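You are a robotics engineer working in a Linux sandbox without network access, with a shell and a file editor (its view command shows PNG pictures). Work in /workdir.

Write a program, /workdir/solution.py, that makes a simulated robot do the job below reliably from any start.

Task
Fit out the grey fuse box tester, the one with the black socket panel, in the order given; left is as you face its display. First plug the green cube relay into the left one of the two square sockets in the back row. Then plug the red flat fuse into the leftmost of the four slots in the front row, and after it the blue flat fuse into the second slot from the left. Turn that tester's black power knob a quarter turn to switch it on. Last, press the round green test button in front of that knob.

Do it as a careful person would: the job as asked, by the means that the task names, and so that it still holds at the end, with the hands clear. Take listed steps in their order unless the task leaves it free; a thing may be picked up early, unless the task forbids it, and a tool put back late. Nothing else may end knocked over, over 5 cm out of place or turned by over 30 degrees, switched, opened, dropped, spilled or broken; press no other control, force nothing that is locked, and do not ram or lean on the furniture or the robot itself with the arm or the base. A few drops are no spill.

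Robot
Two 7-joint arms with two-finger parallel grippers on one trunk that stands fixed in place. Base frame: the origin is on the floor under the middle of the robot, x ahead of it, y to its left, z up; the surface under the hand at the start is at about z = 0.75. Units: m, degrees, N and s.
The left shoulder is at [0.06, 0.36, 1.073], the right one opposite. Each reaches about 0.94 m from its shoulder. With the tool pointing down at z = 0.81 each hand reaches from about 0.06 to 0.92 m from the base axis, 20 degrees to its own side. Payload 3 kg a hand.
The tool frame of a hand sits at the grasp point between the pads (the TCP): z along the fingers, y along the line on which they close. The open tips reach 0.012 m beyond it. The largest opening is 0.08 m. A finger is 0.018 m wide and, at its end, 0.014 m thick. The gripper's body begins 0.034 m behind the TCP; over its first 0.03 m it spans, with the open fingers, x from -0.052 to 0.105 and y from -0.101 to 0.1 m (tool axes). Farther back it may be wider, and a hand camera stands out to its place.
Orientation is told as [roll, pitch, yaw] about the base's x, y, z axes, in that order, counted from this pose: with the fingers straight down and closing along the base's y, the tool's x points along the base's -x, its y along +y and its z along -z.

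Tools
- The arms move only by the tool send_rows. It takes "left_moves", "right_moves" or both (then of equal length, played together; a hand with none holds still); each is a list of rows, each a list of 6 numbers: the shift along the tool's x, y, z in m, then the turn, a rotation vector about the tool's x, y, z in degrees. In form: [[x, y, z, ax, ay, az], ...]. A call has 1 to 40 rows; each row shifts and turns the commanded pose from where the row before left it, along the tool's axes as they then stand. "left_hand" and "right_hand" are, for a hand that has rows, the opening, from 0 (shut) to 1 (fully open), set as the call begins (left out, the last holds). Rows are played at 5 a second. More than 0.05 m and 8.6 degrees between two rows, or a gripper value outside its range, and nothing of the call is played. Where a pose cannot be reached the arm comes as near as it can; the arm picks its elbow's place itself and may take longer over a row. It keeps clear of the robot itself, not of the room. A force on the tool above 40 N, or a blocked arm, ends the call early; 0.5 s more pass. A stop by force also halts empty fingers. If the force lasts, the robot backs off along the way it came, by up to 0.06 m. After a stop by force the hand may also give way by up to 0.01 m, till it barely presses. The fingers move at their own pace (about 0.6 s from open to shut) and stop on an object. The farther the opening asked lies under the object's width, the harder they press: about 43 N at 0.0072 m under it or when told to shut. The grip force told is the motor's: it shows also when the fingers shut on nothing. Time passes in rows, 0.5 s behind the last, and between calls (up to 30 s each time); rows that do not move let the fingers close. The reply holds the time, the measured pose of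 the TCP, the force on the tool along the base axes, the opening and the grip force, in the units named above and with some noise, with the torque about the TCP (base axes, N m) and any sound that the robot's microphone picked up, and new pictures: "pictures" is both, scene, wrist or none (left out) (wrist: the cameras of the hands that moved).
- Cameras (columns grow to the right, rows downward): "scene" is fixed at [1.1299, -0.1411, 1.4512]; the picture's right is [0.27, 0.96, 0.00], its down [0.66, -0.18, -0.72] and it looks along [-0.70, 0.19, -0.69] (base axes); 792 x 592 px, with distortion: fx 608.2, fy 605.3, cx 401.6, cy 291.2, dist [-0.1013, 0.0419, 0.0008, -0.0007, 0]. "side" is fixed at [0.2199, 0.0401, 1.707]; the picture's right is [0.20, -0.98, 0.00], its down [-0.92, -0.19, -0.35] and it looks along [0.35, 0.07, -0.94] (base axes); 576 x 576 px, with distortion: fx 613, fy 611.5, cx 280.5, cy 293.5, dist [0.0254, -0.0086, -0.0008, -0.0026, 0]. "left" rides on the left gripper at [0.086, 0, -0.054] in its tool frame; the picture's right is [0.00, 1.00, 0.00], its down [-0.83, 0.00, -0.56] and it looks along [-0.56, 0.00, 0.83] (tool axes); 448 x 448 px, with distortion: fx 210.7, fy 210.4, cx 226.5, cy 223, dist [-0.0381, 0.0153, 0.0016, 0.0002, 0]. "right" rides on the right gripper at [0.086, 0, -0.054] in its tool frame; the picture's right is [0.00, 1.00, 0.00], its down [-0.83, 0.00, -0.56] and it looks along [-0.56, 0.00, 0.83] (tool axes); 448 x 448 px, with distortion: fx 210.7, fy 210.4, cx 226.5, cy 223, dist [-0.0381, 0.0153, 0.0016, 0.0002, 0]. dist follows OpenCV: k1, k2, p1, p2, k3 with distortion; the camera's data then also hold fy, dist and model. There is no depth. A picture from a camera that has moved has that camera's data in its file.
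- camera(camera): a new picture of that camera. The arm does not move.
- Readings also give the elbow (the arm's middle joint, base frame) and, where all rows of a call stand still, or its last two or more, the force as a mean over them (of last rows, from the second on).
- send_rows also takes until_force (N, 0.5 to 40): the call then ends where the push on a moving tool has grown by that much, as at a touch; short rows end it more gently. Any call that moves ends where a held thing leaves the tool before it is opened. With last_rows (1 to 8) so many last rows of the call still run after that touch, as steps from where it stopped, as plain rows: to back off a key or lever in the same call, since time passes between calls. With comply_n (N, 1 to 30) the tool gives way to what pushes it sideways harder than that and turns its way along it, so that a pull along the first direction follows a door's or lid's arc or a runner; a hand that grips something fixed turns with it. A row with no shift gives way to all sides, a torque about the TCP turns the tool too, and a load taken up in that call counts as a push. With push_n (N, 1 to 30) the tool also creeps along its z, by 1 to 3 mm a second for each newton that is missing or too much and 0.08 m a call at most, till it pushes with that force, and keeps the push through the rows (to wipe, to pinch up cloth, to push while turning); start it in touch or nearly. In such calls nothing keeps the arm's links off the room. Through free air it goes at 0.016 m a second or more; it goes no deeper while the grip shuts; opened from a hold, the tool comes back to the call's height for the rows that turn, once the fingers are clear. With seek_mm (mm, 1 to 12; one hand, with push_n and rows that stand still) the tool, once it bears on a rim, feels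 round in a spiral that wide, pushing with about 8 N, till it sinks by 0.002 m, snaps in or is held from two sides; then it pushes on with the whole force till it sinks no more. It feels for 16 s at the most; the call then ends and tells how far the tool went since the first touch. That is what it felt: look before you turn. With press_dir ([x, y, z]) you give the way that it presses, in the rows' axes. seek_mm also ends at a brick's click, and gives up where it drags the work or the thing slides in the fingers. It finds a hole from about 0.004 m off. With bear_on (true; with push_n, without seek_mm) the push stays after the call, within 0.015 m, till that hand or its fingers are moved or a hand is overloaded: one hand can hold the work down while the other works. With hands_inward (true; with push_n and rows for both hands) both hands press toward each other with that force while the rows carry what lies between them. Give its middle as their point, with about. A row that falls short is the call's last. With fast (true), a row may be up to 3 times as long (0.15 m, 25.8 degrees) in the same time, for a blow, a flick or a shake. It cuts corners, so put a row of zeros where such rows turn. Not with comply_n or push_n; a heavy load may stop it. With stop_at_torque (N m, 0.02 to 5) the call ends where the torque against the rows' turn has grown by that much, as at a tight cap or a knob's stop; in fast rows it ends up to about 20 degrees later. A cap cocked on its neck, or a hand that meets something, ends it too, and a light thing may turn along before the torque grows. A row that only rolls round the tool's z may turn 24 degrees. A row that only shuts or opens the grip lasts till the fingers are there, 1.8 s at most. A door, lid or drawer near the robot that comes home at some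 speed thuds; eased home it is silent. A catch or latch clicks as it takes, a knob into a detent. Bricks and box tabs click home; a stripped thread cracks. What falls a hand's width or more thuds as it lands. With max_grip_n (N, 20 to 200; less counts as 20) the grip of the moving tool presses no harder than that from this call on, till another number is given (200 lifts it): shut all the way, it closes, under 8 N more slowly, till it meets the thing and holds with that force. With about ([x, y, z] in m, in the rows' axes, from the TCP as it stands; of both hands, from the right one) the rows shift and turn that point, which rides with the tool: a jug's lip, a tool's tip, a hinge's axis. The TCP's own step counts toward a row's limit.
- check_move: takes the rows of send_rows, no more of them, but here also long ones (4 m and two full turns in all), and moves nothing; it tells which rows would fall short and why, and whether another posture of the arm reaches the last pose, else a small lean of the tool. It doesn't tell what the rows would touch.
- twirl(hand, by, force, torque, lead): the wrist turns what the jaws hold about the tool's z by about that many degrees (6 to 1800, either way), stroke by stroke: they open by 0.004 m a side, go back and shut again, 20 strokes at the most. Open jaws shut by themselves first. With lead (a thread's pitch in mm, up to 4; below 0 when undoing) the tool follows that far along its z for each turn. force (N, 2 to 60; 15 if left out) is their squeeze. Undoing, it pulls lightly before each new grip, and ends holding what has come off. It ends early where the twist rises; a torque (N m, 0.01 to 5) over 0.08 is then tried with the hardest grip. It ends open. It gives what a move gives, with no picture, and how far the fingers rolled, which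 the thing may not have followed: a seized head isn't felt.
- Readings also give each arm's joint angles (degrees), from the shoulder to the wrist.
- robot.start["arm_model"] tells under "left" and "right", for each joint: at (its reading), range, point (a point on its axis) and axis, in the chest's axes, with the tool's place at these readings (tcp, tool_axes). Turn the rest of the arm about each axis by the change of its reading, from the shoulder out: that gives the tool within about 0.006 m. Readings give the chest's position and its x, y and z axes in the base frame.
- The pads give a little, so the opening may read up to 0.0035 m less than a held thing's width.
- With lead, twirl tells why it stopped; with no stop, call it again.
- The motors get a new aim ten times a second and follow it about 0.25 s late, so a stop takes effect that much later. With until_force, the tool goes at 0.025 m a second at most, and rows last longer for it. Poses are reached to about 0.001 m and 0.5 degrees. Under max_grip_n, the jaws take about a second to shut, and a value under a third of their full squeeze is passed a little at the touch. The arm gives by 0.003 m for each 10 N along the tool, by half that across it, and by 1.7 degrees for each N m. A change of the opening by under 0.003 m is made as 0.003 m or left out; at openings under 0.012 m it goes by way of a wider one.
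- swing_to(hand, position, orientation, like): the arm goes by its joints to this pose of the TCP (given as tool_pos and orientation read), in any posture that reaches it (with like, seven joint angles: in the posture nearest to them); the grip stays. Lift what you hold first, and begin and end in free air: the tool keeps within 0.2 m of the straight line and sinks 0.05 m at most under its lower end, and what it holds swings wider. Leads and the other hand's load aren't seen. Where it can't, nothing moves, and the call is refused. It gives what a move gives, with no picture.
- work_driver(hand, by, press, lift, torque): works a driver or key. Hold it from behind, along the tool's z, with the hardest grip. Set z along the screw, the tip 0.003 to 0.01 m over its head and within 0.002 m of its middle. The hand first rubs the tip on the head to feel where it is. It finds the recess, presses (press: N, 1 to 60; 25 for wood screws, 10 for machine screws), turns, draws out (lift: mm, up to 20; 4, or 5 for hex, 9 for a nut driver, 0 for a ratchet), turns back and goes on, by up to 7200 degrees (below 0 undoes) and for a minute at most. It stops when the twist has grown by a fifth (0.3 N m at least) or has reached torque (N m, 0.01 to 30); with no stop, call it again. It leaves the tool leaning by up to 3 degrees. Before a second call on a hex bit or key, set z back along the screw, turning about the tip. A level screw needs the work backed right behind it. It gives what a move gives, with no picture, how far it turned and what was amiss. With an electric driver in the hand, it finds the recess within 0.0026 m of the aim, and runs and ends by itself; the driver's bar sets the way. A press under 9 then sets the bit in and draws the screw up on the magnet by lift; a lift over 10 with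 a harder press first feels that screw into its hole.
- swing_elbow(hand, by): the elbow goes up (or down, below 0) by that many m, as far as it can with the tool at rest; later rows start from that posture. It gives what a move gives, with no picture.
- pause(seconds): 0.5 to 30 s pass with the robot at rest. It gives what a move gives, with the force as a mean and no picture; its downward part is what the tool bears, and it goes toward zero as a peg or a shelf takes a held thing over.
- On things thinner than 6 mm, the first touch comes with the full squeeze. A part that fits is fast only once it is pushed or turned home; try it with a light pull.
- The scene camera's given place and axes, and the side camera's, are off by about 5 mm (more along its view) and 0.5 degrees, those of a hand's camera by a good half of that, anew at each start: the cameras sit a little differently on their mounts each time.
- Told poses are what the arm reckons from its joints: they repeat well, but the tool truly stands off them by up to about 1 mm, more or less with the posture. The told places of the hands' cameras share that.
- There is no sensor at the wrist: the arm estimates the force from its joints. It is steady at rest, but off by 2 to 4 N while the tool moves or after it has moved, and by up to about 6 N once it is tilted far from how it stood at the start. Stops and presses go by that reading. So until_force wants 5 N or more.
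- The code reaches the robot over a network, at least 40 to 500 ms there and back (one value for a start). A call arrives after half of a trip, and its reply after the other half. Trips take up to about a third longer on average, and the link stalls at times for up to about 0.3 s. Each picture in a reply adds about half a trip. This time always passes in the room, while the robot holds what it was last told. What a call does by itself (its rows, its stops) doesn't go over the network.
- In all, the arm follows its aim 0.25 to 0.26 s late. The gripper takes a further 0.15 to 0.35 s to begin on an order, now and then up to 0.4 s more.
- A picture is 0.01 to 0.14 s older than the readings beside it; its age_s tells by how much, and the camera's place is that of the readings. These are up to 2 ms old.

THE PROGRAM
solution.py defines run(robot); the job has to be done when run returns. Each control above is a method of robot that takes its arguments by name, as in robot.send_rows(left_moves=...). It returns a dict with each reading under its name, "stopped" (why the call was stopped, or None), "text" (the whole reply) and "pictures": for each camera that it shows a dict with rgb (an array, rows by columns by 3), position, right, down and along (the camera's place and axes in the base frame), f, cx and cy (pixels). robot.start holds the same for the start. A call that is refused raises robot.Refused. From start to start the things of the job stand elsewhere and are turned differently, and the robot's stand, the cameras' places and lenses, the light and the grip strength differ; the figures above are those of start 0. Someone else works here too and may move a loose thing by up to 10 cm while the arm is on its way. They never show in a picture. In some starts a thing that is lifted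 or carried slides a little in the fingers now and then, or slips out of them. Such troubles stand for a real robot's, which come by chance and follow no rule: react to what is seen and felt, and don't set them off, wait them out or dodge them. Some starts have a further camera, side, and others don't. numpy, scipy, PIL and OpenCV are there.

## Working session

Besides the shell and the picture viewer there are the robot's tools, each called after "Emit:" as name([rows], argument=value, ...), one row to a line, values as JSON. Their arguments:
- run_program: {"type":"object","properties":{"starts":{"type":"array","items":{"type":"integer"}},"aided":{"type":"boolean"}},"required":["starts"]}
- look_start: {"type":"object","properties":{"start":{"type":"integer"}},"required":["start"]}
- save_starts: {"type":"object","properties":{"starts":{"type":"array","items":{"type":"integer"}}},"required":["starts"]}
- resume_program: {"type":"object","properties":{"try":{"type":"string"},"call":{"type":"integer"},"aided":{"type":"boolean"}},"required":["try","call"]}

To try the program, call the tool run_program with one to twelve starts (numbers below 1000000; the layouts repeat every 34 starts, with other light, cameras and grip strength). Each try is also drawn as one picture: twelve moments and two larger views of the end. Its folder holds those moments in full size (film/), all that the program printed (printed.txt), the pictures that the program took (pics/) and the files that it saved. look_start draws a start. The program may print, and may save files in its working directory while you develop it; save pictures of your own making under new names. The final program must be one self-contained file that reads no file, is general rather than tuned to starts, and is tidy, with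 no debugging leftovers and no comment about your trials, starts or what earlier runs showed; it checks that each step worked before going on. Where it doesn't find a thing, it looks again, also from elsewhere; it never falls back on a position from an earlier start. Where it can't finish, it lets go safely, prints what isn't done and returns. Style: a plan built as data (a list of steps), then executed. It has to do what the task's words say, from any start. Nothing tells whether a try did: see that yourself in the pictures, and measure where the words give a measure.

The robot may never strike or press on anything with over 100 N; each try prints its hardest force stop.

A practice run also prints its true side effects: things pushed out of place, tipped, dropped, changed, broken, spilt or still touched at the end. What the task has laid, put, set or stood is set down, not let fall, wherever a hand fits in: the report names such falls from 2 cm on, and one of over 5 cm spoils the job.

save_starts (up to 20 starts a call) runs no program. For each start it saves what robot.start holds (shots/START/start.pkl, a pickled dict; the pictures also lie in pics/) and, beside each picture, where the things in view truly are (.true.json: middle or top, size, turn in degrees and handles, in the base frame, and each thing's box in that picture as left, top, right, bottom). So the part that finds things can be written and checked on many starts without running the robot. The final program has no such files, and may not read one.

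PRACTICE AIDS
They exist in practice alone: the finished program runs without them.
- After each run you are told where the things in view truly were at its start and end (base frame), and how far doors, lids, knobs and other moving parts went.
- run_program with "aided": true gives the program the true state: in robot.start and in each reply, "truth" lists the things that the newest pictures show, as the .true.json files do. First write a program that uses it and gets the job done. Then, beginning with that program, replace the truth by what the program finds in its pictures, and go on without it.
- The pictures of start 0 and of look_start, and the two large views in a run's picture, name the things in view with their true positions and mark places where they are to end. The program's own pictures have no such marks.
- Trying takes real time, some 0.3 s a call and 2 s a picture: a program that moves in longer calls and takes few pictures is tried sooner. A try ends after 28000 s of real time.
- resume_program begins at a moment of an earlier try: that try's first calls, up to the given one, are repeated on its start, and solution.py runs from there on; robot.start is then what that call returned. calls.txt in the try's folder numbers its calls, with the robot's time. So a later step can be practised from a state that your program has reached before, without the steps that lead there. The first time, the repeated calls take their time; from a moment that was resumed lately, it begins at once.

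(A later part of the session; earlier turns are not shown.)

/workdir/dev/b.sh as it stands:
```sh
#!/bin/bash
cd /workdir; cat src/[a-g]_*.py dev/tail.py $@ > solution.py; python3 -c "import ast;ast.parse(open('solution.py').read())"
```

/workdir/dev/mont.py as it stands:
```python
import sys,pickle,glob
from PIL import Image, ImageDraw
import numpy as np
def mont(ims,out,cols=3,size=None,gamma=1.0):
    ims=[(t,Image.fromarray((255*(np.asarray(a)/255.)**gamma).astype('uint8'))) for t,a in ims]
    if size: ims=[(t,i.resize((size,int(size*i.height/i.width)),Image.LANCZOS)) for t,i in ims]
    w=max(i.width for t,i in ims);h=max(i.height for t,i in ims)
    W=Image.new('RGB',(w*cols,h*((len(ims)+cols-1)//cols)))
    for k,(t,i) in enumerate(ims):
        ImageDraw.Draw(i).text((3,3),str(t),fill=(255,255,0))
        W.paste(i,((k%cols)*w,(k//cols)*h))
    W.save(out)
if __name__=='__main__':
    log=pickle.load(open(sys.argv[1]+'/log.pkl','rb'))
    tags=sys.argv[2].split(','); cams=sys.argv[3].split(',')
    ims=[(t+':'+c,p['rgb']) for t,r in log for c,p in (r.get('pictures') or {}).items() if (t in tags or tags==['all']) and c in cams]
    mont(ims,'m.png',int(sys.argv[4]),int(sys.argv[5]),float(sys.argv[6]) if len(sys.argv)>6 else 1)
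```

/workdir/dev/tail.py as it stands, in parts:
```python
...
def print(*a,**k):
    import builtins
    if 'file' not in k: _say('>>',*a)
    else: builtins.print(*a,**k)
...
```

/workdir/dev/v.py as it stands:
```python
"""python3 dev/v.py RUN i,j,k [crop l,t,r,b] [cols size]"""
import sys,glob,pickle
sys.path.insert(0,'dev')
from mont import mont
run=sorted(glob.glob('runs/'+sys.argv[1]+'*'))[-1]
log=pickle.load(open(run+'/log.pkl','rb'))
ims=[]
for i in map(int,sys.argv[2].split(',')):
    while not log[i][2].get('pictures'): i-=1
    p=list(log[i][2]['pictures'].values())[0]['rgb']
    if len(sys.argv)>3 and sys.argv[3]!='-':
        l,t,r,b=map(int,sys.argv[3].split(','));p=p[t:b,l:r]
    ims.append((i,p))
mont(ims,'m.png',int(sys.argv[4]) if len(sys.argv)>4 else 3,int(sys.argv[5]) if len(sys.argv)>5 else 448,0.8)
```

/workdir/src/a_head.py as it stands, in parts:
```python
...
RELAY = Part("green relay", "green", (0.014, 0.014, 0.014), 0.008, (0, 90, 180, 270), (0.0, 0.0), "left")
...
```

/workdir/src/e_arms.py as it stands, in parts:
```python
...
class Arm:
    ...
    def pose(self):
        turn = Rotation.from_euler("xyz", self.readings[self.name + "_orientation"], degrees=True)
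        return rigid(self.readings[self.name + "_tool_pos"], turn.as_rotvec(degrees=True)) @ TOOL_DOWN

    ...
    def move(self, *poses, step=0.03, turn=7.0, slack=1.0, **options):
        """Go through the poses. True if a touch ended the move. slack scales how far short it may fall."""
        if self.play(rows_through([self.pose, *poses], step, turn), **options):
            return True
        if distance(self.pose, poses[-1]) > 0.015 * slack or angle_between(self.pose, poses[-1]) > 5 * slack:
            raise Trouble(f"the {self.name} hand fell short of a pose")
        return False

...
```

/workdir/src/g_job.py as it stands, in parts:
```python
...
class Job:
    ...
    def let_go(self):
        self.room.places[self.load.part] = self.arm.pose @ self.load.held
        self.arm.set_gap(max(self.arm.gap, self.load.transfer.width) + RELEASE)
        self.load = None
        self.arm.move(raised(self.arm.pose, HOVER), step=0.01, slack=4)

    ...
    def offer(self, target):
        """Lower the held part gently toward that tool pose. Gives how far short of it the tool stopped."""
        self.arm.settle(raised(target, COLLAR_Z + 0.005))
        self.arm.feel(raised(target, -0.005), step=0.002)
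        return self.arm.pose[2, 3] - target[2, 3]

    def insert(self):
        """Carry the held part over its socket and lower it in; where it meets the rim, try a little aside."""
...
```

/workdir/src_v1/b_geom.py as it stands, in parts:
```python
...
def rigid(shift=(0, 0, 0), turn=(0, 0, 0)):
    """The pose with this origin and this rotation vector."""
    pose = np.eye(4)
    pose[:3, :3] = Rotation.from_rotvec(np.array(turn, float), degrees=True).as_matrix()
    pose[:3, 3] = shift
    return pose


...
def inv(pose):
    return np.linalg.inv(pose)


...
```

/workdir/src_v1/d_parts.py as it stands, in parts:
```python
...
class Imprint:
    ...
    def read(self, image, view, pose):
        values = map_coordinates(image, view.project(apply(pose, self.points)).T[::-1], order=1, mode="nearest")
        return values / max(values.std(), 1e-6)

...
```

```bash
cd /workdir; cat > dev/lean.py <<'EOF'
import pickle,glob,numpy as np,sys,re
for run in sorted(sum((glob.glob('runs/%s_start*'%a) for a in sys.argv[1:]),[])):
    try: L=pickle.load(open(run+'/log.pkl','rb'))
    except: continue
    S=None
    for n,k,r in L:
        for t in r.get('truth') or []:
            if 'horn' in t['name']: S=np.array(t['top'])
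    for nm,p in (('red',(-.077,.028)),('blue',(-.077,-.027))):
        ser=[]
        for i,(n,k,r) in enumerate(L):
            for t in r.get('truth') or []:
                if t['name']=='flat-pin fuse' and 0.81>t['centre'][2]>0.8:
                    d=np.array(t['centre'])-S
                    if np.linalg.norm(d[:2]-p)<0.004:
                        e=(int(round((d[0]-p[0])*1000)),t['tilt'])
                        if not ser or ser[-1][1]!=e: ser.append((round(r['t']),e))
        print(run[5:],nm,' '.join('t%d:x%d/%d°'%(t,*e) for t,e in ser))
EOF
python3 dev/lean.py 019 020; python3 dev/v.py 020_start14 290 - 1 448; cp m.png m1.png
```

```text
019_start1 red t146:x0/0° t148:x-2/5°
019_start1 blue t198:x-1/0° t201:x-2/2°
019_start11 red t133:x1/0° t135:x2/4°
019_start11 blue t191:x0/1° t194:x-2/7°
019_start2 red t136:x1/0°
019_start2 blue t187:x0/0° t190:x2/5°
019_start4 red t313:x0/0° t316:x2/9°
019_start4 blue t376:x0/0° t378:x-2/7°
019_start6 red t158:x2/13°
019_start6 blue t281:x0/1° t283:x1/6° t285:x2/5°
019_start7 red t138:x0/1° t140:x2/11°
019_start7 blue t190:x0/1° t192:x-2/3°
019_start8 red t152:x-1/1° t154:x2/10°
019_start8 blue t205:x0/0° t207:x-2/4°
019_start9 red t136:x1/0°
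019_start9 blue t194:x1/0° t196:x2/2°
020_start13 red t127:x-1/0° t130:x-1/1°
020_start13 blue t182:x-1/0°
020_start14 red t125:x1/1° t127:x-2/13°
020_start14 blue t342:x0/0° t344:x2/9°
020_start15 red t163:x1/0° t165:x-2/13°
020_start15 blue t219:x-1/0° t221:x-2/4°
020_start16 red t128:x-1/1° t130:x-1/0°
020_start16 blue t184:x0/0° t186:x2/6°
020_start18 red t176:x0/0°
020_start18 blue t239:x0/2° t242:x-2/13°
020_start19 red t132:x0/0° t134:x-2/7°
020_start19 blue t186:x0/0° t188:x-2/8°
020_start20 red t120:x0/0°
020_start20 blue t173:x-1/0° t176:x0/0°
020_start22 red t140:x0/1° t149:x1/1° t153:x0/1° t156:x2/7°
020_start22 blue t207:x0/0° t210:x-2/4°
020_start23 red t168:x0/1° t170:x2/7°
020_start23 blue t366:x1/0°
020_start24 red t218:x0/1° t221:x-2/4°
020_start24 blue t276:x-1/1° t279:x2/13°
```

```bash
cd /workdir; cat > /tmp/e4.py <<'EOF'
import sys; sys.path.insert(0,'dev'); from ed import sub
sub('g','''            self.offer(min(stops, key=lambda stop: stop[0])[1])
        self.let_go()
''','''            self.offer(min(stops, key=lambda stop: stop[0])[1])
        if part is not RELAY:
            self.rest_on_wall(part)
        self.let_go()

    def rest_on_wall(self, part):
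        """A fuse can't balance on its blades: ease it against a wall of its slot, where it stays nearly upright."""
        foot = self.room.tester @ rigid((*part.socket, 0))
        poses = [foot @ rigid((0.001 * side, 0, 0), (0, 3 * side, 0)) @ inv(foot) @ self.arm.pose for side in (1, -1)]
        self.arm.move(min(poses, key=lambda pose: pose[2, 2]), step=0.001)
''')
EOF
python3 /tmp/e4.py; dev/b.sh
```

```text
(no output)
```

Emit:
run_program(starts=[26,27,28,29,30,31], aided=true)

```text
start 26: the program ran to its end; ended at 282 s after 207 calls; force stops 0; side effects: none; picture: runs/021_start26/film.png
truly, at the start (base frame, m): cube relay middle [0.512, 0.248, 0.768], turned 31.0 degrees; fuse box tester horn relay socket top [0.722, 0.11, 0.79], turned -90.0 degrees; flat-pin fuse middle [0.45, 0.083, 0.754], turned -180.0 degrees; fuse box tester ten-amp slot top [0.645, 0.138, 0.79], turned -90.0 degrees; flat-pin fuse middle [0.45, -0.037, 0.754], turned -180.0 degrees; fuse box tester fifteen-amp slot top [0.645, 0.083, 0.79], turned -90.0 degrees; fuse box tester power switch middle [0.74, -0.115, 0.793], turned to 0.0 degrees (shut 0.0, open 90.0); fuse box tester test button middle [0.645, -0.115, 0.786], slid to -0.0 (shut 0.0, open 0.005); wire bundle middle [0.62, -0.38, 0.758], turned 179.0 degrees; flat-pin fuse middle [0.705, -0.298, 0.754], turned -103.0 degrees; flat-pin fuse middle [0.705, -0.236, 0.754], turned -74.0 degrees; wire bundle middle [0.62, -0.43, 0.758], turned -179.0 degrees; flat-pin fuse middle [0.754, -0.288, 0.754], turned -76.0 degrees; flat-pin fuse middle [0.755, -0.251, 0.754], turned -106.0 degrees; wire bundle middle [0.62, -0.48, 0.758], turned -179.0 degrees; cube relay middle [0.851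, -0.241, 0.768], turned -179.0 degrees
truly, at the end (base frame, m): cube relay middle [0.722, 0.11, 0.808], turned 0.0 degrees; fuse box tester horn relay socket top [0.722, 0.11, 0.79], turned -90.0 degrees; flat-pin fuse middle [0.647, 0.138, 0.807], turned -89.0 degrees; fuse box tester ten-amp slot top [0.645, 0.138, 0.79], turned -90.0 degrees; flat-pin fuse middle [0.647, 0.083, 0.807], turned -90.0 degrees; fuse box tester fifteen-amp slot top [0.645, 0.083, 0.79], turned -90.0 degrees; fuse box tester power switch middle [0.74, -0.115, 0.793], turned to 90.0 degrees (shut 0.0, open 90.0); fuse box tester test button middle [0.645, -0.115, 0.786], slid to -0.0 (shut 0.0, open 0.005); taping machine winding ring middle [0.51, -0.651, 0.834], turned to -0.0 degrees (shut 0.0, open 360.0); taping machine hood middle [0.511, -0.701, 0.873], turned to -0.0 degrees (shut 0.0, open 85.0); taping machine carriage middle [0.566, -0.651, 0.825], slid to 0.0 (shut 0.0, open 0.098); wire bundle middle [0.62, -0.48, 0.758], turned -179.0 degrees; wire bundle middle [0.62, -0.43, 0.758], turned -179.0 degrees; continuity tester test button middle [0.645, 0.585, 0.791], slid to -0.0 (shut 0.0, open 0.005); wire bundle middle [0.62, -0.38, 0.758], turned 179.0 degrees; continuity tester power switch middle [0.74, 0.585, 0.798], turned to 0.0 degrees (shut 0.0, open 90.0)
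truly, parts that move: fuse box tester power switch turns from 0 (shut) to 90 (open) degrees: 0 at the start, 0 to 90 on the way, 90 at the end; fuse box tester test button slides from 0 (shut) to 5 (open) mm: -0 at the start, -0 to 5 on the way, -0 at the end; taping machine winding ring turns from 0 (shut) to 360 (open) degrees: -0 at the start, -0 to -0 on the way, -0 at the end; taping machine hood turns from 0 (shut) to 85 (open) degrees: -0 at the start, -0 to -0 on the way, -0 at the end; taping machine carriage slides from 0 (shut) to 98 (open) mm: 0 at the start, 0 to 0 on the way, 0 at the end; continuity tester test button slides from 0 (shut) to 5 (open) mm: -0 at the start, -0 to -0 on the way, -0 at the end; fuse box tester fifteen-amp contact slides from 0 (shut) to 2 (open) mm: -0 at the start, -0 to 2 on the way, 2 at the end; fuse box tester twenty-amp contact slides from 0 (shut) to 2 (open) mm: -0 at the start, -0 to -0 on the way, -0 at the end

start 27: the program ran to its end; ended at 253 s after 188 calls; force stops 0; side effects: none; picture: runs/021_start27/film.png
truly, at the start (base frame, m): cube relay middle [0.577, 0.209, 0.768], turned 158.0 degrees; fuse box tester horn relay socket top [0.772, 0.06, 0.79], turned -90.0 degrees; flat-pin fuse middle [0.5, 0.033, 0.754], turned 180.0 degrees; fuse box tester ten-amp slot top [0.695, 0.088, 0.79], turned -90.0 degrees; flat-pin fuse middle [0.5, -0.087, 0.754], turned 180.0 degrees; fuse box tester fifteen-amp slot top [0.695, 0.033, 0.79], turned -90.0 degrees; fuse box tester power switch middle [0.79, -0.165, 0.793], turned to 0.0 degrees (shut 0.0, open 90.0); fuse box tester test button middle [0.695, -0.165, 0.786], slid to -0.0 (shut 0.0, open 0.005); fuse box tester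 thirty-amp contact middle [0.695, -0.077, 0.791], slid to -0.0 (shut 0.0, open 0.002); flat-pin fuse middle [0.755, -0.286, 0.754], turned -74.0 degrees; fuse box tester fifteen-amp contact middle [0.695, 0.033, 0.791], slid to -0.0 (shut 0.0, open 0.002); flat-pin fuse middle [0.754, -0.348, 0.754], turned -104.0 degrees; wire bundle middle [0.67, -0.43, 0.758], turned 179.0 degrees; fuse box tester twenty-amp contact middle [0.695, -0.022, 0.791], slid to -0.0 (shut 0.0, open 0.002); flat-pin fuse middle [0.805, -0.302, 0.754], turned -106.0 degrees; flat-pin fuse middle [0.804, -0.338, 0.754], turned -76.0 degrees
truly, at the end (base frame, m): cube relay middle [0.772, 0.059, 0.808], turned 179.0 degrees; fuse box tester horn relay socket top [0.772, 0.06, 0.79], turned -90.0 degrees; flat-pin fuse middle [0.697, 0.087, 0.807], turned -90.0 degrees; fuse box tester ten-amp slot top [0.695, 0.088, 0.79], turned -90.0 degrees; flat-pin fuse middle [0.697, 0.033, 0.807], turned -90.0 degrees; fuse box tester fifteen-amp slot top [0.695, 0.033, 0.79], turned -90.0 degrees; fuse box tester power switch middle [0.79, -0.165, 0.793], turned to 90.0 degrees (shut 0.0, open 90.0); fuse box tester test button middle [0.695, -0.165, 0.786], slid to -0.0 (shut 0.0, open 0.005); taping machine winding ring middle [0.56, -0.701, 0.834], turned to -0.0 degrees (shut 0.0, open 360.0); taping machine hood middle [0.561, -0.751, 0.873], turned to -0.0 degrees (shut 0.0, open 85.0); taping machine carriage middle [0.616, -0.701, 0.825], slid to 0.0 (shut 0.0, open 0.098); continuity tester test button middle [0.695, 0.535, 0.791], slid to -0.0 (shut 0.0, open 0.005); wire bundle middle [0.67, -0.48, 0.758], turned -179.0 degrees; wire bundle middle [0.67, -0.43, 0.758], turned 179.0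 degrees; wire bundle middle [0.67, -0.53, 0.758], turned -179.0 degrees
truly, parts that move: fuse box tester power switch turns from 0 (shut) to 90 (open) degrees: 0 at the start, 0 to 90 on the way, 90 at the end; fuse box tester test button slides from 0 (shut) to 5 (open) mm: -0 at the start, -0 to 5 on the way, -0 at the end; fuse box tester thirty-amp contact slides from 0 (shut) to 2 (open) mm: -0 at the start, -0 to -0 on the way, -0 at the end; fuse box tester fifteen-amp contact slides from 0 (shut) to 2 (open) mm: -0 at the start, -0 to 2 on the way, 2 at the end; fuse box tester twenty-amp contact slides from 0 (shut) to 2 (open) mm: -0 at the start, -0 to -0 on the way, -0 at the end; taping machine hood turns from 0 (shut) to 85 (open) degrees: -0 at the start, -0 to -0 on the way, -0 at the end; fuse box tester ten-amp contact slides from 0 (shut) to 2 (open) mm: -0 at the start, -0 to 2 on the way, 2 at the end; continuity tester test button slides from 0 (shut) to 5 (open) mm: -0 at the start, -0 to -0 on the way, -0 at the end

start 28: the program ran to its end; ended at 292 s after 216 calls; force stops 0; side effects: none; picture: runs/021_start28/film.png
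truly, at the start (base frame, m): cube relay middle [0.463, 0.155, 0.768], turned 5.0 degrees; fuse box tester horn relay socket top [0.672, 0.01, 0.79], turned -90.0 degrees; flat-pin fuse middle [0.4, -0.017, 0.754], turned 180.0 degrees; fuse box tester ten-amp slot top [0.595, 0.038, 0.79], turned -90.0 degrees; flat-pin fuse middle [0.4, -0.137, 0.754], turned 180.0 degrees; fuse box tester fifteen-amp slot top [0.595, -0.017, 0.79], turned -90.0 degrees; fuse box tester power switch middle [0.69, -0.215, 0.793], turned to 0.0 degrees (shut 0.0, open 90.0); fuse box tester test button middle [0.595, -0.215, 0.786], slid to -0.0 (shut 0.0, open 0.005); fuse box tester ten-amp contact middle [0.595, 0.038, 0.791], slid to -0.0 (shut 0.0, open 0.002); fuse box tester fifteen-amp contact middle [0.595, -0.017, 0.791], slid to -0.0 (shut 0.0, open 0.002); jumper harness middle [0.85, 0.2, 0.757], turned 179.0 degrees; jumper harness middle [0.85, 0.26, 0.757], turned -178.0 degrees; wire bundle middle [0.57, -0.48, 0.758], turned 179.0 degrees; flat-pin fuse middle [0.655, -0.336, 0.754], turned -74.0 degrees; continuity tester power switch middle [0.69, 0.485, 0.798], turned to 0.0 degrees (shut 0.0, open 90.0); continuity tester test button middle [0.595, 0.485, 0.791], slid to -0.0 (shut 0.0, open 0.005)
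truly, at the end (base frame, m): cube relay middle [0.672, 0.009, 0.808], turned 0.0 degrees; fuse box tester horn relay socket top [0.672, 0.01, 0.79], turned -90.0 degrees; flat-pin fuse middle [0.597, 0.038, 0.807], turned -90.0 degrees; fuse box tester ten-amp slot top [0.595, 0.038, 0.79], turned -90.0 degrees; flat-pin fuse middle [0.597, -0.018, 0.807], turned -90.0 degrees; fuse box tester fifteen-amp slot top [0.595, -0.017, 0.79], turned -90.0 degrees; fuse box tester power switch middle [0.69, -0.215, 0.793], turned to 90.0 degrees (shut 0.0, open 90.0); fuse box tester test button middle [0.595, -0.215, 0.786], slid to -0.0 (shut 0.0, open 0.005); continuity tester test button middle [0.595, 0.485, 0.791], slid to -0.0 (shut 0.0, open 0.005); wire bundle middle [0.57, -0.48, 0.758], turned 179.0 degrees; wire bundle middle [0.57, -0.53, 0.758], turned -179.0 degrees; wire bundle middle [0.57, -0.58, 0.758], turned -179.0 degrees; taping machine winding ring middle [0.46, -0.751, 0.834], turned to -0.0 degrees (shut 0.0, open 360.0); taping machine carriage middle [0.516, -0.751, 0.825], slid to 0.0 (shut 0.0, open 0.098); taping machine hood middle [0.461, -0.801, 0.873], turned to -0.0 degrees (shut 0.0, open 85.0); flat-pin fuse middle [0.654, -0.398, 0.754], turned -104.0 degrees
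truly, parts that move: fuse box tester power switch turns from 0 (shut) to 90 (open) degrees: 0 at the start, 0 to 90 on the way, 90 at the end; fuse box tester test button slides from 0 (shut) to 5 (open) mm: -0 at the start, -0 to 5 on the way, -0 at the end; fuse box tester ten-amp contact slides from 0 (shut) to 2 (open) mm: -0 at the start, -0 to 2 on the way, 2 at the end; fuse box tester fifteen-amp contact slides from 0 (shut) to 2 (open) mm: -0 at the start, -0 to 2 on the way, 2 at the end; continuity tester power switch turns from 0 (shut) to 90 (open) degrees: 0 at the start, 0 to 0 on the way, 0 at the end; continuity tester test button slides from 0 (shut) to 5 (open) mm: -0 at the start, -0 to -0 on the way, -0 at the end; taping machine winding ring turns from 0 (shut) to 360 (open) degrees: -0 at the start, -0 to -0 on the way, -0 at the end; taping machine carriage slides from 0 (shut) to 98 (open) mm: 0 at the start, 0 to 0 on the way, 0 at the end

start 29: the program ran to its end; ended at 295 s after 193 calls; force stops 0; side effects: none; picture: runs/021_start29/film.png
truly, at the start (base frame, m): cube relay middle [0.664, 0.203, 0.768], turned -72.0 degrees; fuse box tester horn relay socket top [0.722, 0.01, 0.79], turned -90.0 degrees; flat-pin fuse middle [0.45, -0.017, 0.754], turned 180.0 degrees; fuse box tester ten-amp slot top [0.645, 0.038, 0.79], turned -90.0 degrees; flat-pin fuse middle [0.45, -0.137, 0.754], turned 180.0 degrees; fuse box tester fifteen-amp slot top [0.645, -0.017, 0.79], turned -90.0 degrees; fuse box tester power switch middle [0.74, -0.215, 0.793], turned to 0.0 degrees (shut 0.0, open 90.0); fuse box tester test button middle [0.645, -0.215, 0.786], slid to -0.0 (shut 0.0, open 0.005); fuse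 box tester ten-amp contact middle [0.645, 0.038, 0.791], slid to -0.0 (shut 0.0, open 0.002); fuse box tester fifteen-amp contact middle [0.645, -0.017, 0.791], slid to -0.0 (shut 0.0, open 0.002); continuity tester test button middle [0.645, 0.485, 0.791], slid to -0.0 (shut 0.0, open 0.005); continuity tester power switch middle [0.74, 0.485, 0.798], turned to 0.0 degrees (shut 0.0, open 90.0); fuse box tester thirty-amp contact middle [0.645, -0.127, 0.791], slid to -0.0 (shut 0.0, open 0.002); fuse box tester twenty-amp contact middle [0.645, -0.072, 0.791], slid to -0.0 (shut 0.0, open 0.002); jumper harness middle [0.9, 0.2, 0.757], turned 179.0 degrees; jumper harness middle [0.9, 0.26, 0.757], turned -178.0 degrees
truly, at the end (base frame, m): cube relay middle [0.721, 0.01, 0.808], turned -90.0 degrees; fuse box tester horn relay socket top [0.722, 0.01, 0.79], turned -90.0 degrees; flat-pin fuse middle [0.647, 0.038, 0.807], turned -90.0 degrees; fuse box tester ten-amp slot top [0.645, 0.038, 0.79], turned -90.0 degrees; flat-pin fuse middle [0.647, -0.017, 0.807], turned -90.0 degrees; fuse box tester fifteen-amp slot top [0.645, -0.017, 0.79], turned -90.0 degrees; fuse box tester power switch middle [0.74, -0.215, 0.793], turned to 90.0 degrees (shut 0.0, open 90.0); fuse box tester test button middle [0.645, -0.215, 0.786], slid to -0.0 (shut 0.0, open 0.005); continuity tester test button middle [0.645, 0.485, 0.791], slid to -0.0 (shut 0.0, open 0.005); wire bundle middle [0.62, -0.48, 0.758], turned 179.0 degrees; continuity tester probe clamp middle [0.702, 0.665, 0.885], turned to 80.0 degrees (shut 0.0, open 80.0); wire bundle middle [0.62, -0.53, 0.758], turned -179.0 degrees; taping machine winding ring middle [0.51, -0.751, 0.834], turned to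 -0.0 degrees (shut 0.0, open 360.0); wire bundle middle [0.62, -0.58, 0.758], turned -179.0 degrees; taping machine hood middle [0.511, -0.801, 0.873], turned to -0.0 degrees (shut 0.0, open 85.0); taping machine carriage middle [0.566, -0.751, 0.825], slid to 0.0 (shut 0.0, open 0.098)
truly, parts that move: fuse box tester power switch turns from 0 (shut) to 90 (open) degrees: 0 at the start, 0 to 90 on the way, 90 at the end; fuse box tester test button slides from 0 (shut) to 5 (open) mm: -0 at the start, -0 to 5 on the way, -0 at the end; fuse box tester ten-amp contact slides from 0 (shut) to 2 (open) mm: -0 at the start, -0 to 2 on the way, 2 at the end; fuse box tester fifteen-amp contact slides from 0 (shut) to 2 (open) mm: -0 at the start, -0 to 2 on the way, 2 at the end; continuity tester test button slides from 0 (shut) to 5 (open) mm: -0 at the start, -0 to -0 on the way, -0 at the end; continuity tester power switch turns from 0 (shut) to 90 (open) degrees: 0 at the start, 0 to 0 on the way, 0 at the end; fuse box tester thirty-amp contact slides from 0 (shut) to 2 (open) mm: -0 at the start, -0 to -0 on the way, -0 at the end; fuse box tester twenty-amp contact slides from 0 (shut) to 2 (open) mm: -0 at the start, -0 to -0 on the way, -0 at the end

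start 30: the program ran to its end; ended at 247 s after 185 calls; force stops 0; side effects: none; picture: runs/021_start30/film.png
truly, at the start (base frame, m): cube relay middle [0.658, 0.154, 0.768], turned -166.0 degrees; fuse box tester horn relay socket top [0.672, 0.06, 0.79], turned -90.0 degrees; flat-pin fuse middle [0.4, 0.033, 0.754], turned 180.0 degrees; fuse box tester ten-amp slot top [0.595, 0.088, 0.79], turned -90.0 degrees; flat-pin fuse middle [0.4, -0.087, 0.754], turned 180.0 degrees; fuse box tester fifteen-amp slot top [0.595, 0.033, 0.79], turned -90.0 degrees; fuse box tester power switch middle [0.69, -0.165, 0.793], turned to 0.0 degrees (shut 0.0, open 90.0); fuse box tester test button middle [0.595, -0.165, 0.786], slid to -0.0 (shut 0.0, open 0.005); fuse box tester ten-amp contact middle [0.595, 0.088, 0.791], slid to -0.0 (shut 0.0, open 0.002); fuse box tester fifteen-amp contact middle [0.595, 0.033, 0.791], slid to -0.0 (shut 0.0, open 0.002); continuity tester test button middle [0.595, 0.535, 0.791], slid to -0.0 (shut 0.0, open 0.005); continuity tester power switch middle [0.69, 0.535, 0.798], turned to 0.0 degrees (shut 0.0, open 90.0); fuse box tester thirty-amp contact middle [0.595, -0.077, 0.791], slid to -0.0 (shut 0.0, open 0.002); flat-pin fuse middle [0.655, -0.286, 0.754], turned -74.0 degrees; fuse box tester twenty-amp contact middle [0.595, -0.022, 0.791], slid to -0.0 (shut 0.0, open 0.002); jumper harness middle [0.85, 0.25, 0.757], turned 179.0 degrees
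truly, at the end (base frame, m): cube relay middle [0.673, 0.058, 0.808], turned -90.0 degrees; fuse box tester horn relay socket top [0.672, 0.06, 0.79], turned -90.0 degrees; flat-pin fuse middle [0.597, 0.088, 0.807], turned -90.0 degrees; fuse box tester ten-amp slot top [0.595, 0.088, 0.79], turned -90.0 degrees; flat-pin fuse middle [0.597, 0.033, 0.807], turned -90.0 degrees; fuse box tester fifteen-amp slot top [0.595, 0.033, 0.79], turned -90.0 degrees; fuse box tester power switch middle [0.69, -0.165, 0.793], turned to 90.0 degrees (shut 0.0, open 90.0); fuse box tester test button middle [0.595, -0.165, 0.786], slid to -0.0 (shut 0.0, open 0.005); continuity tester test button middle [0.595, 0.535, 0.791], slid to -0.0 (shut 0.0, open 0.005); taping machine winding ring middle [0.46, -0.701, 0.834], turned to -0.0 degrees (shut 0.0, open 360.0); taping machine hood middle [0.461, -0.751, 0.873], turned to -0.0 degrees (shut 0.0, open 85.0); wire bundle middle [0.57, -0.48, 0.758], turned -179.0 degrees; wire bundle middle [0.57, -0.43, 0.758], turned 179.0 degrees; taping machine carriage middle [0.516, -0.701, 0.825], slid to 0.0 (shut 0.0, open 0.098); wire bundle middle [0.57, -0.53, 0.758], turned -179.0 degrees; continuity tester probe clamp middle [0.652, 0.715, 0.885], turned to 80.0 degrees (shut 0.0, open 80.0)
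truly, parts that move: fuse box tester power switch turns from 0 (shut) to 90 (open) degrees: 0 at the start, 0 to 90 on the way, 90 at the end; fuse box tester test button slides from 0 (shut) to 5 (open) mm: -0 at the start, -0 to 5 on the way, -0 at the end; fuse box tester ten-amp contact slides from 0 (shut) to 2 (open) mm: -0 at the start, -0 to 2 on the way, 2 at the end; fuse box tester fifteen-amp contact slides from 0 (shut) to 2 (open) mm: -0 at the start, -0 to 2 on the way, 2 at the end; continuity tester test button slides from 0 (shut) to 5 (open) mm: -0 at the start, -0 to -0 on the way, -0 at the end; continuity tester power switch turns from 0 (shut) to 90 (open) degrees: 0 at the start, 0 to 0 on the way, 0 at the end; fuse box tester thirty-amp contact slides from 0 (shut) to 2 (open) mm: -0 at the start, -0 to -0 on the way, -0 at the end; fuse box tester twenty-amp contact slides from 0 (shut) to 2 (open) mm: -0 at the start, -0 to -0 on the way, -0 at the end

start 31: the program ran to its end; ended at 286 s after 200 calls; force stops 0; side effects: none; picture: runs/021_start31/film.png
truly, at the start (base frame, m): cube relay middle [0.59, 0.248, 0.768], turned -53.0 degrees; fuse box tester horn relay socket top [0.722, 0.11, 0.79], turned -90.0 degrees; flat-pin fuse middle [0.45, 0.083, 0.754], turned 180.0 degrees; fuse box tester ten-amp slot top [0.645, 0.138, 0.79], turned -90.0 degrees; flat-pin fuse middle [0.45, -0.037, 0.754], turned 180.0 degrees; fuse box tester fifteen-amp slot top [0.645, 0.083, 0.79], turned -90.0 degrees; fuse box tester power switch middle [0.74, -0.115, 0.793], turned to 0.0 degrees (shut 0.0, open 90.0); fuse box tester test button middle [0.645, -0.115, 0.786], slid to -0.0 (shut 0.0, open 0.005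); wire bundle middle [0.62, -0.38, 0.758], turned 179.0 degrees; flat-pin fuse middle [0.705, -0.236, 0.754], turned -74.0 degrees; flat-pin fuse middle [0.704, -0.298, 0.754], turned -104.0 degrees; wire bundle middle [0.62, -0.43, 0.758], turned -179.0 degrees; flat-pin fuse middle [0.755, -0.252, 0.754], turned -106.0 degrees; flat-pin fuse middle [0.754, -0.288, 0.754], turned -76.0 degrees; wire bundle middle [0.62, -0.48, 0.758], turned -179.0 degrees
truly, at the end (base frame, m): cube relay middle [0.722, 0.109, 0.808], turned -91.0 degrees; fuse box tester horn relay socket top [0.722, 0.11, 0.79], turned -90.0 degrees; flat-pin fuse middle [0.647, 0.138, 0.807], turned -90.0 degrees; fuse box tester ten-amp slot top [0.645, 0.138, 0.79], turned -90.0 degrees; flat-pin fuse middle [0.647, 0.084, 0.807], turned -90.0 degrees; fuse box tester fifteen-amp slot top [0.645, 0.083, 0.79], turned -90.0 degrees; fuse box tester power switch middle [0.74, -0.115, 0.793], turned to 90.0 degrees (shut 0.0, open 90.0); fuse box tester test button middle [0.645, -0.115, 0.786], slid to -0.0 (shut 0.0, open 0.005); taping machine winding ring middle [0.51, -0.651, 0.834], turned to -0.0 degrees (shut 0.0, open 360.0); taping machine hood middle [0.511, -0.701, 0.873], turned to -0.0 degrees (shut 0.0, open 85.0); taping machine carriage middle [0.566, -0.651, 0.825], slid to 0.0 (shut 0.0, open 0.098); continuity tester test button middle [0.645, 0.585, 0.791], slid to -0.0 (shut 0.0, open 0.005); wire bundle middle [0.62, -0.48, 0.758], turned -179.0 degrees; wire bundle middle [0.62, -0.43, 0.758], turned -179.0 degrees; wire bundle middle [0.62, -0.38, 0.758], turned 179.0 degrees; continuity tester power switch middle [0.74, 0.585, 0.798], turned to 0.0 degrees (shut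 0.0, open 90.0)
truly, parts that move: fuse box tester power switch turns from 0 (shut) to 90 (open) degrees: 0 at the start, 0 to 90 on the way, 90 at the end; fuse box tester test button slides from 0 (shut) to 5 (open) mm: -0 at the start, -0 to 5 on the way, -0 at the end; taping machine hood turns from 0 (shut) to 85 (open) degrees: -0 at the start, -0 to -0 on the way, -0 at the end; taping machine carriage slides from 0 (shut) to 98 (open) mm: 0 at the start, 0 to 0 on the way, 0 at the end; fuse box tester fifteen-amp contact slides from 0 (shut) to 2 (open) mm: -0 at the start, -0 to 2 on the way, 2 at the end; fuse box tester twenty-amp contact slides from 0 (shut) to 2 (open) mm: -0 at the start, -0 to -0 on the way, -0 at the end; fuse box tester ten-amp contact slides from 0 (shut) to 2 (open) mm: -0 at the start, -0 to 2 on the way, 2 at the end; fuse box tester thirty-amp contact slides from 0 (shut) to 2 (open) mm: -0 at the start, -0 to -0 on the way, -0 at the end
```

```bash
cd /workdir; cat > dev/s.sh <<'EOF'
#!/bin/bash
cd /workdir; for d in runs/$1_start*; do echo "== $d"; grep -E '>>|limit|load slid|offer|None|rough|Traceback|Error' $d/out.txt | grep -v -E 'done: [a-z]|display lit' | awk '!/load slid/ || /[2-9]\.[0-9],? .*now|[2-9]\.[0-9]\] now/' | grep -v -E 'offer short -?0\.' | sed 's/the .* hand was stopped: stopped in//; s/; the commanded.*//' | cut -c1-150; grep 'not done' $d/out.txt; done
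EOF
chmod +x dev/s.sh; python3 dev/lean.py 021; dev/s.sh 021
```

```text
021_start26 red t154:x0/0° t155:x1/3° t157:x2/3°
021_start26 blue t210:x0/0° t212:x1/3° t214:x2/5°
021_start27 red t128:x0/0° t129:x2/3° t131:x2/4°
021_start27 blue t183:x0/0° t184:x1/3° t187:x2/3°
021_start28 red t154:x0/0° t155:x2/3°
021_start28 blue t209:x1/1° t214:x0/1° t218:x1/0° t224:x2/3°
021_start29 red t152:x-1/1° t153:x1/2° t156:x2/5°
021_start29 blue t216:x0/0° t217:x1/3° t220:x2/5°
021_start30 red t124:x1/0° t125:x2/3°
021_start30 blue t177:x0/0° t179:x2/3°
021_start31 red t153:x-1/0° t154:x1/3° t157:x2/7°
021_start31 blue t212:x0/0° t214:x1/3° t216:x2/5°
== runs/021_start26
>> plug in  row 4 (left hand): the held thing left the tool
== runs/021_start27
== runs/021_start28
>> plug in  row 6 (left hand): the held thing left the tool
#155 offer short 1.6
#158 offer short 1.6
== runs/021_start29
#97 offer short 11.1
== runs/021_start30
#43 offer short 1.0
== runs/021_start31
>> plug in the green relay: the green relay is no longer where it was
```

```bash
cd /workdir; cat src/[a-g]_*.py > /tmp/clean.py; wc -l /tmp/clean.py; awk 'length>120{print FILENAME":"FNR": "length}' src/*.py; python3 -m pyflakes /tmp/clean.py 2>&1 | head; python3 - <<'EOF'
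import ast,re,collections
s=open('/tmp/clean.py').read();t=ast.parse(s)
names=[]
for n in ast.walk(t):
    if isinstance(n,(ast.FunctionDef,ast.ClassDef)): names.append(n.name)
for n in t.body:
    if isinstance(n,ast.Assign):
        for x in ast.walk(n.targets[0]):
            if isinstance(x,ast.Name): names.append(x.id)
    if isinstance(n,(ast.Import,ast.ImportFrom)): names+= [a.asname or a.name for a in n.names]
for nm in names:
    if len(re.findall(r'\b'+nm+r'\b',s))<2: print('unused',nm)
for a in set(re.findall(r'self\.(\w+)',s)):
    if len(re.findall(r'\.'+a+r'\b',s))<2 and a not in names: print('attr once',a)
EOF
```

```text
1230 /tmp/clean.py
src/f_plan.py:7: 123
python3.13: No module named pyflakes
unused run
```

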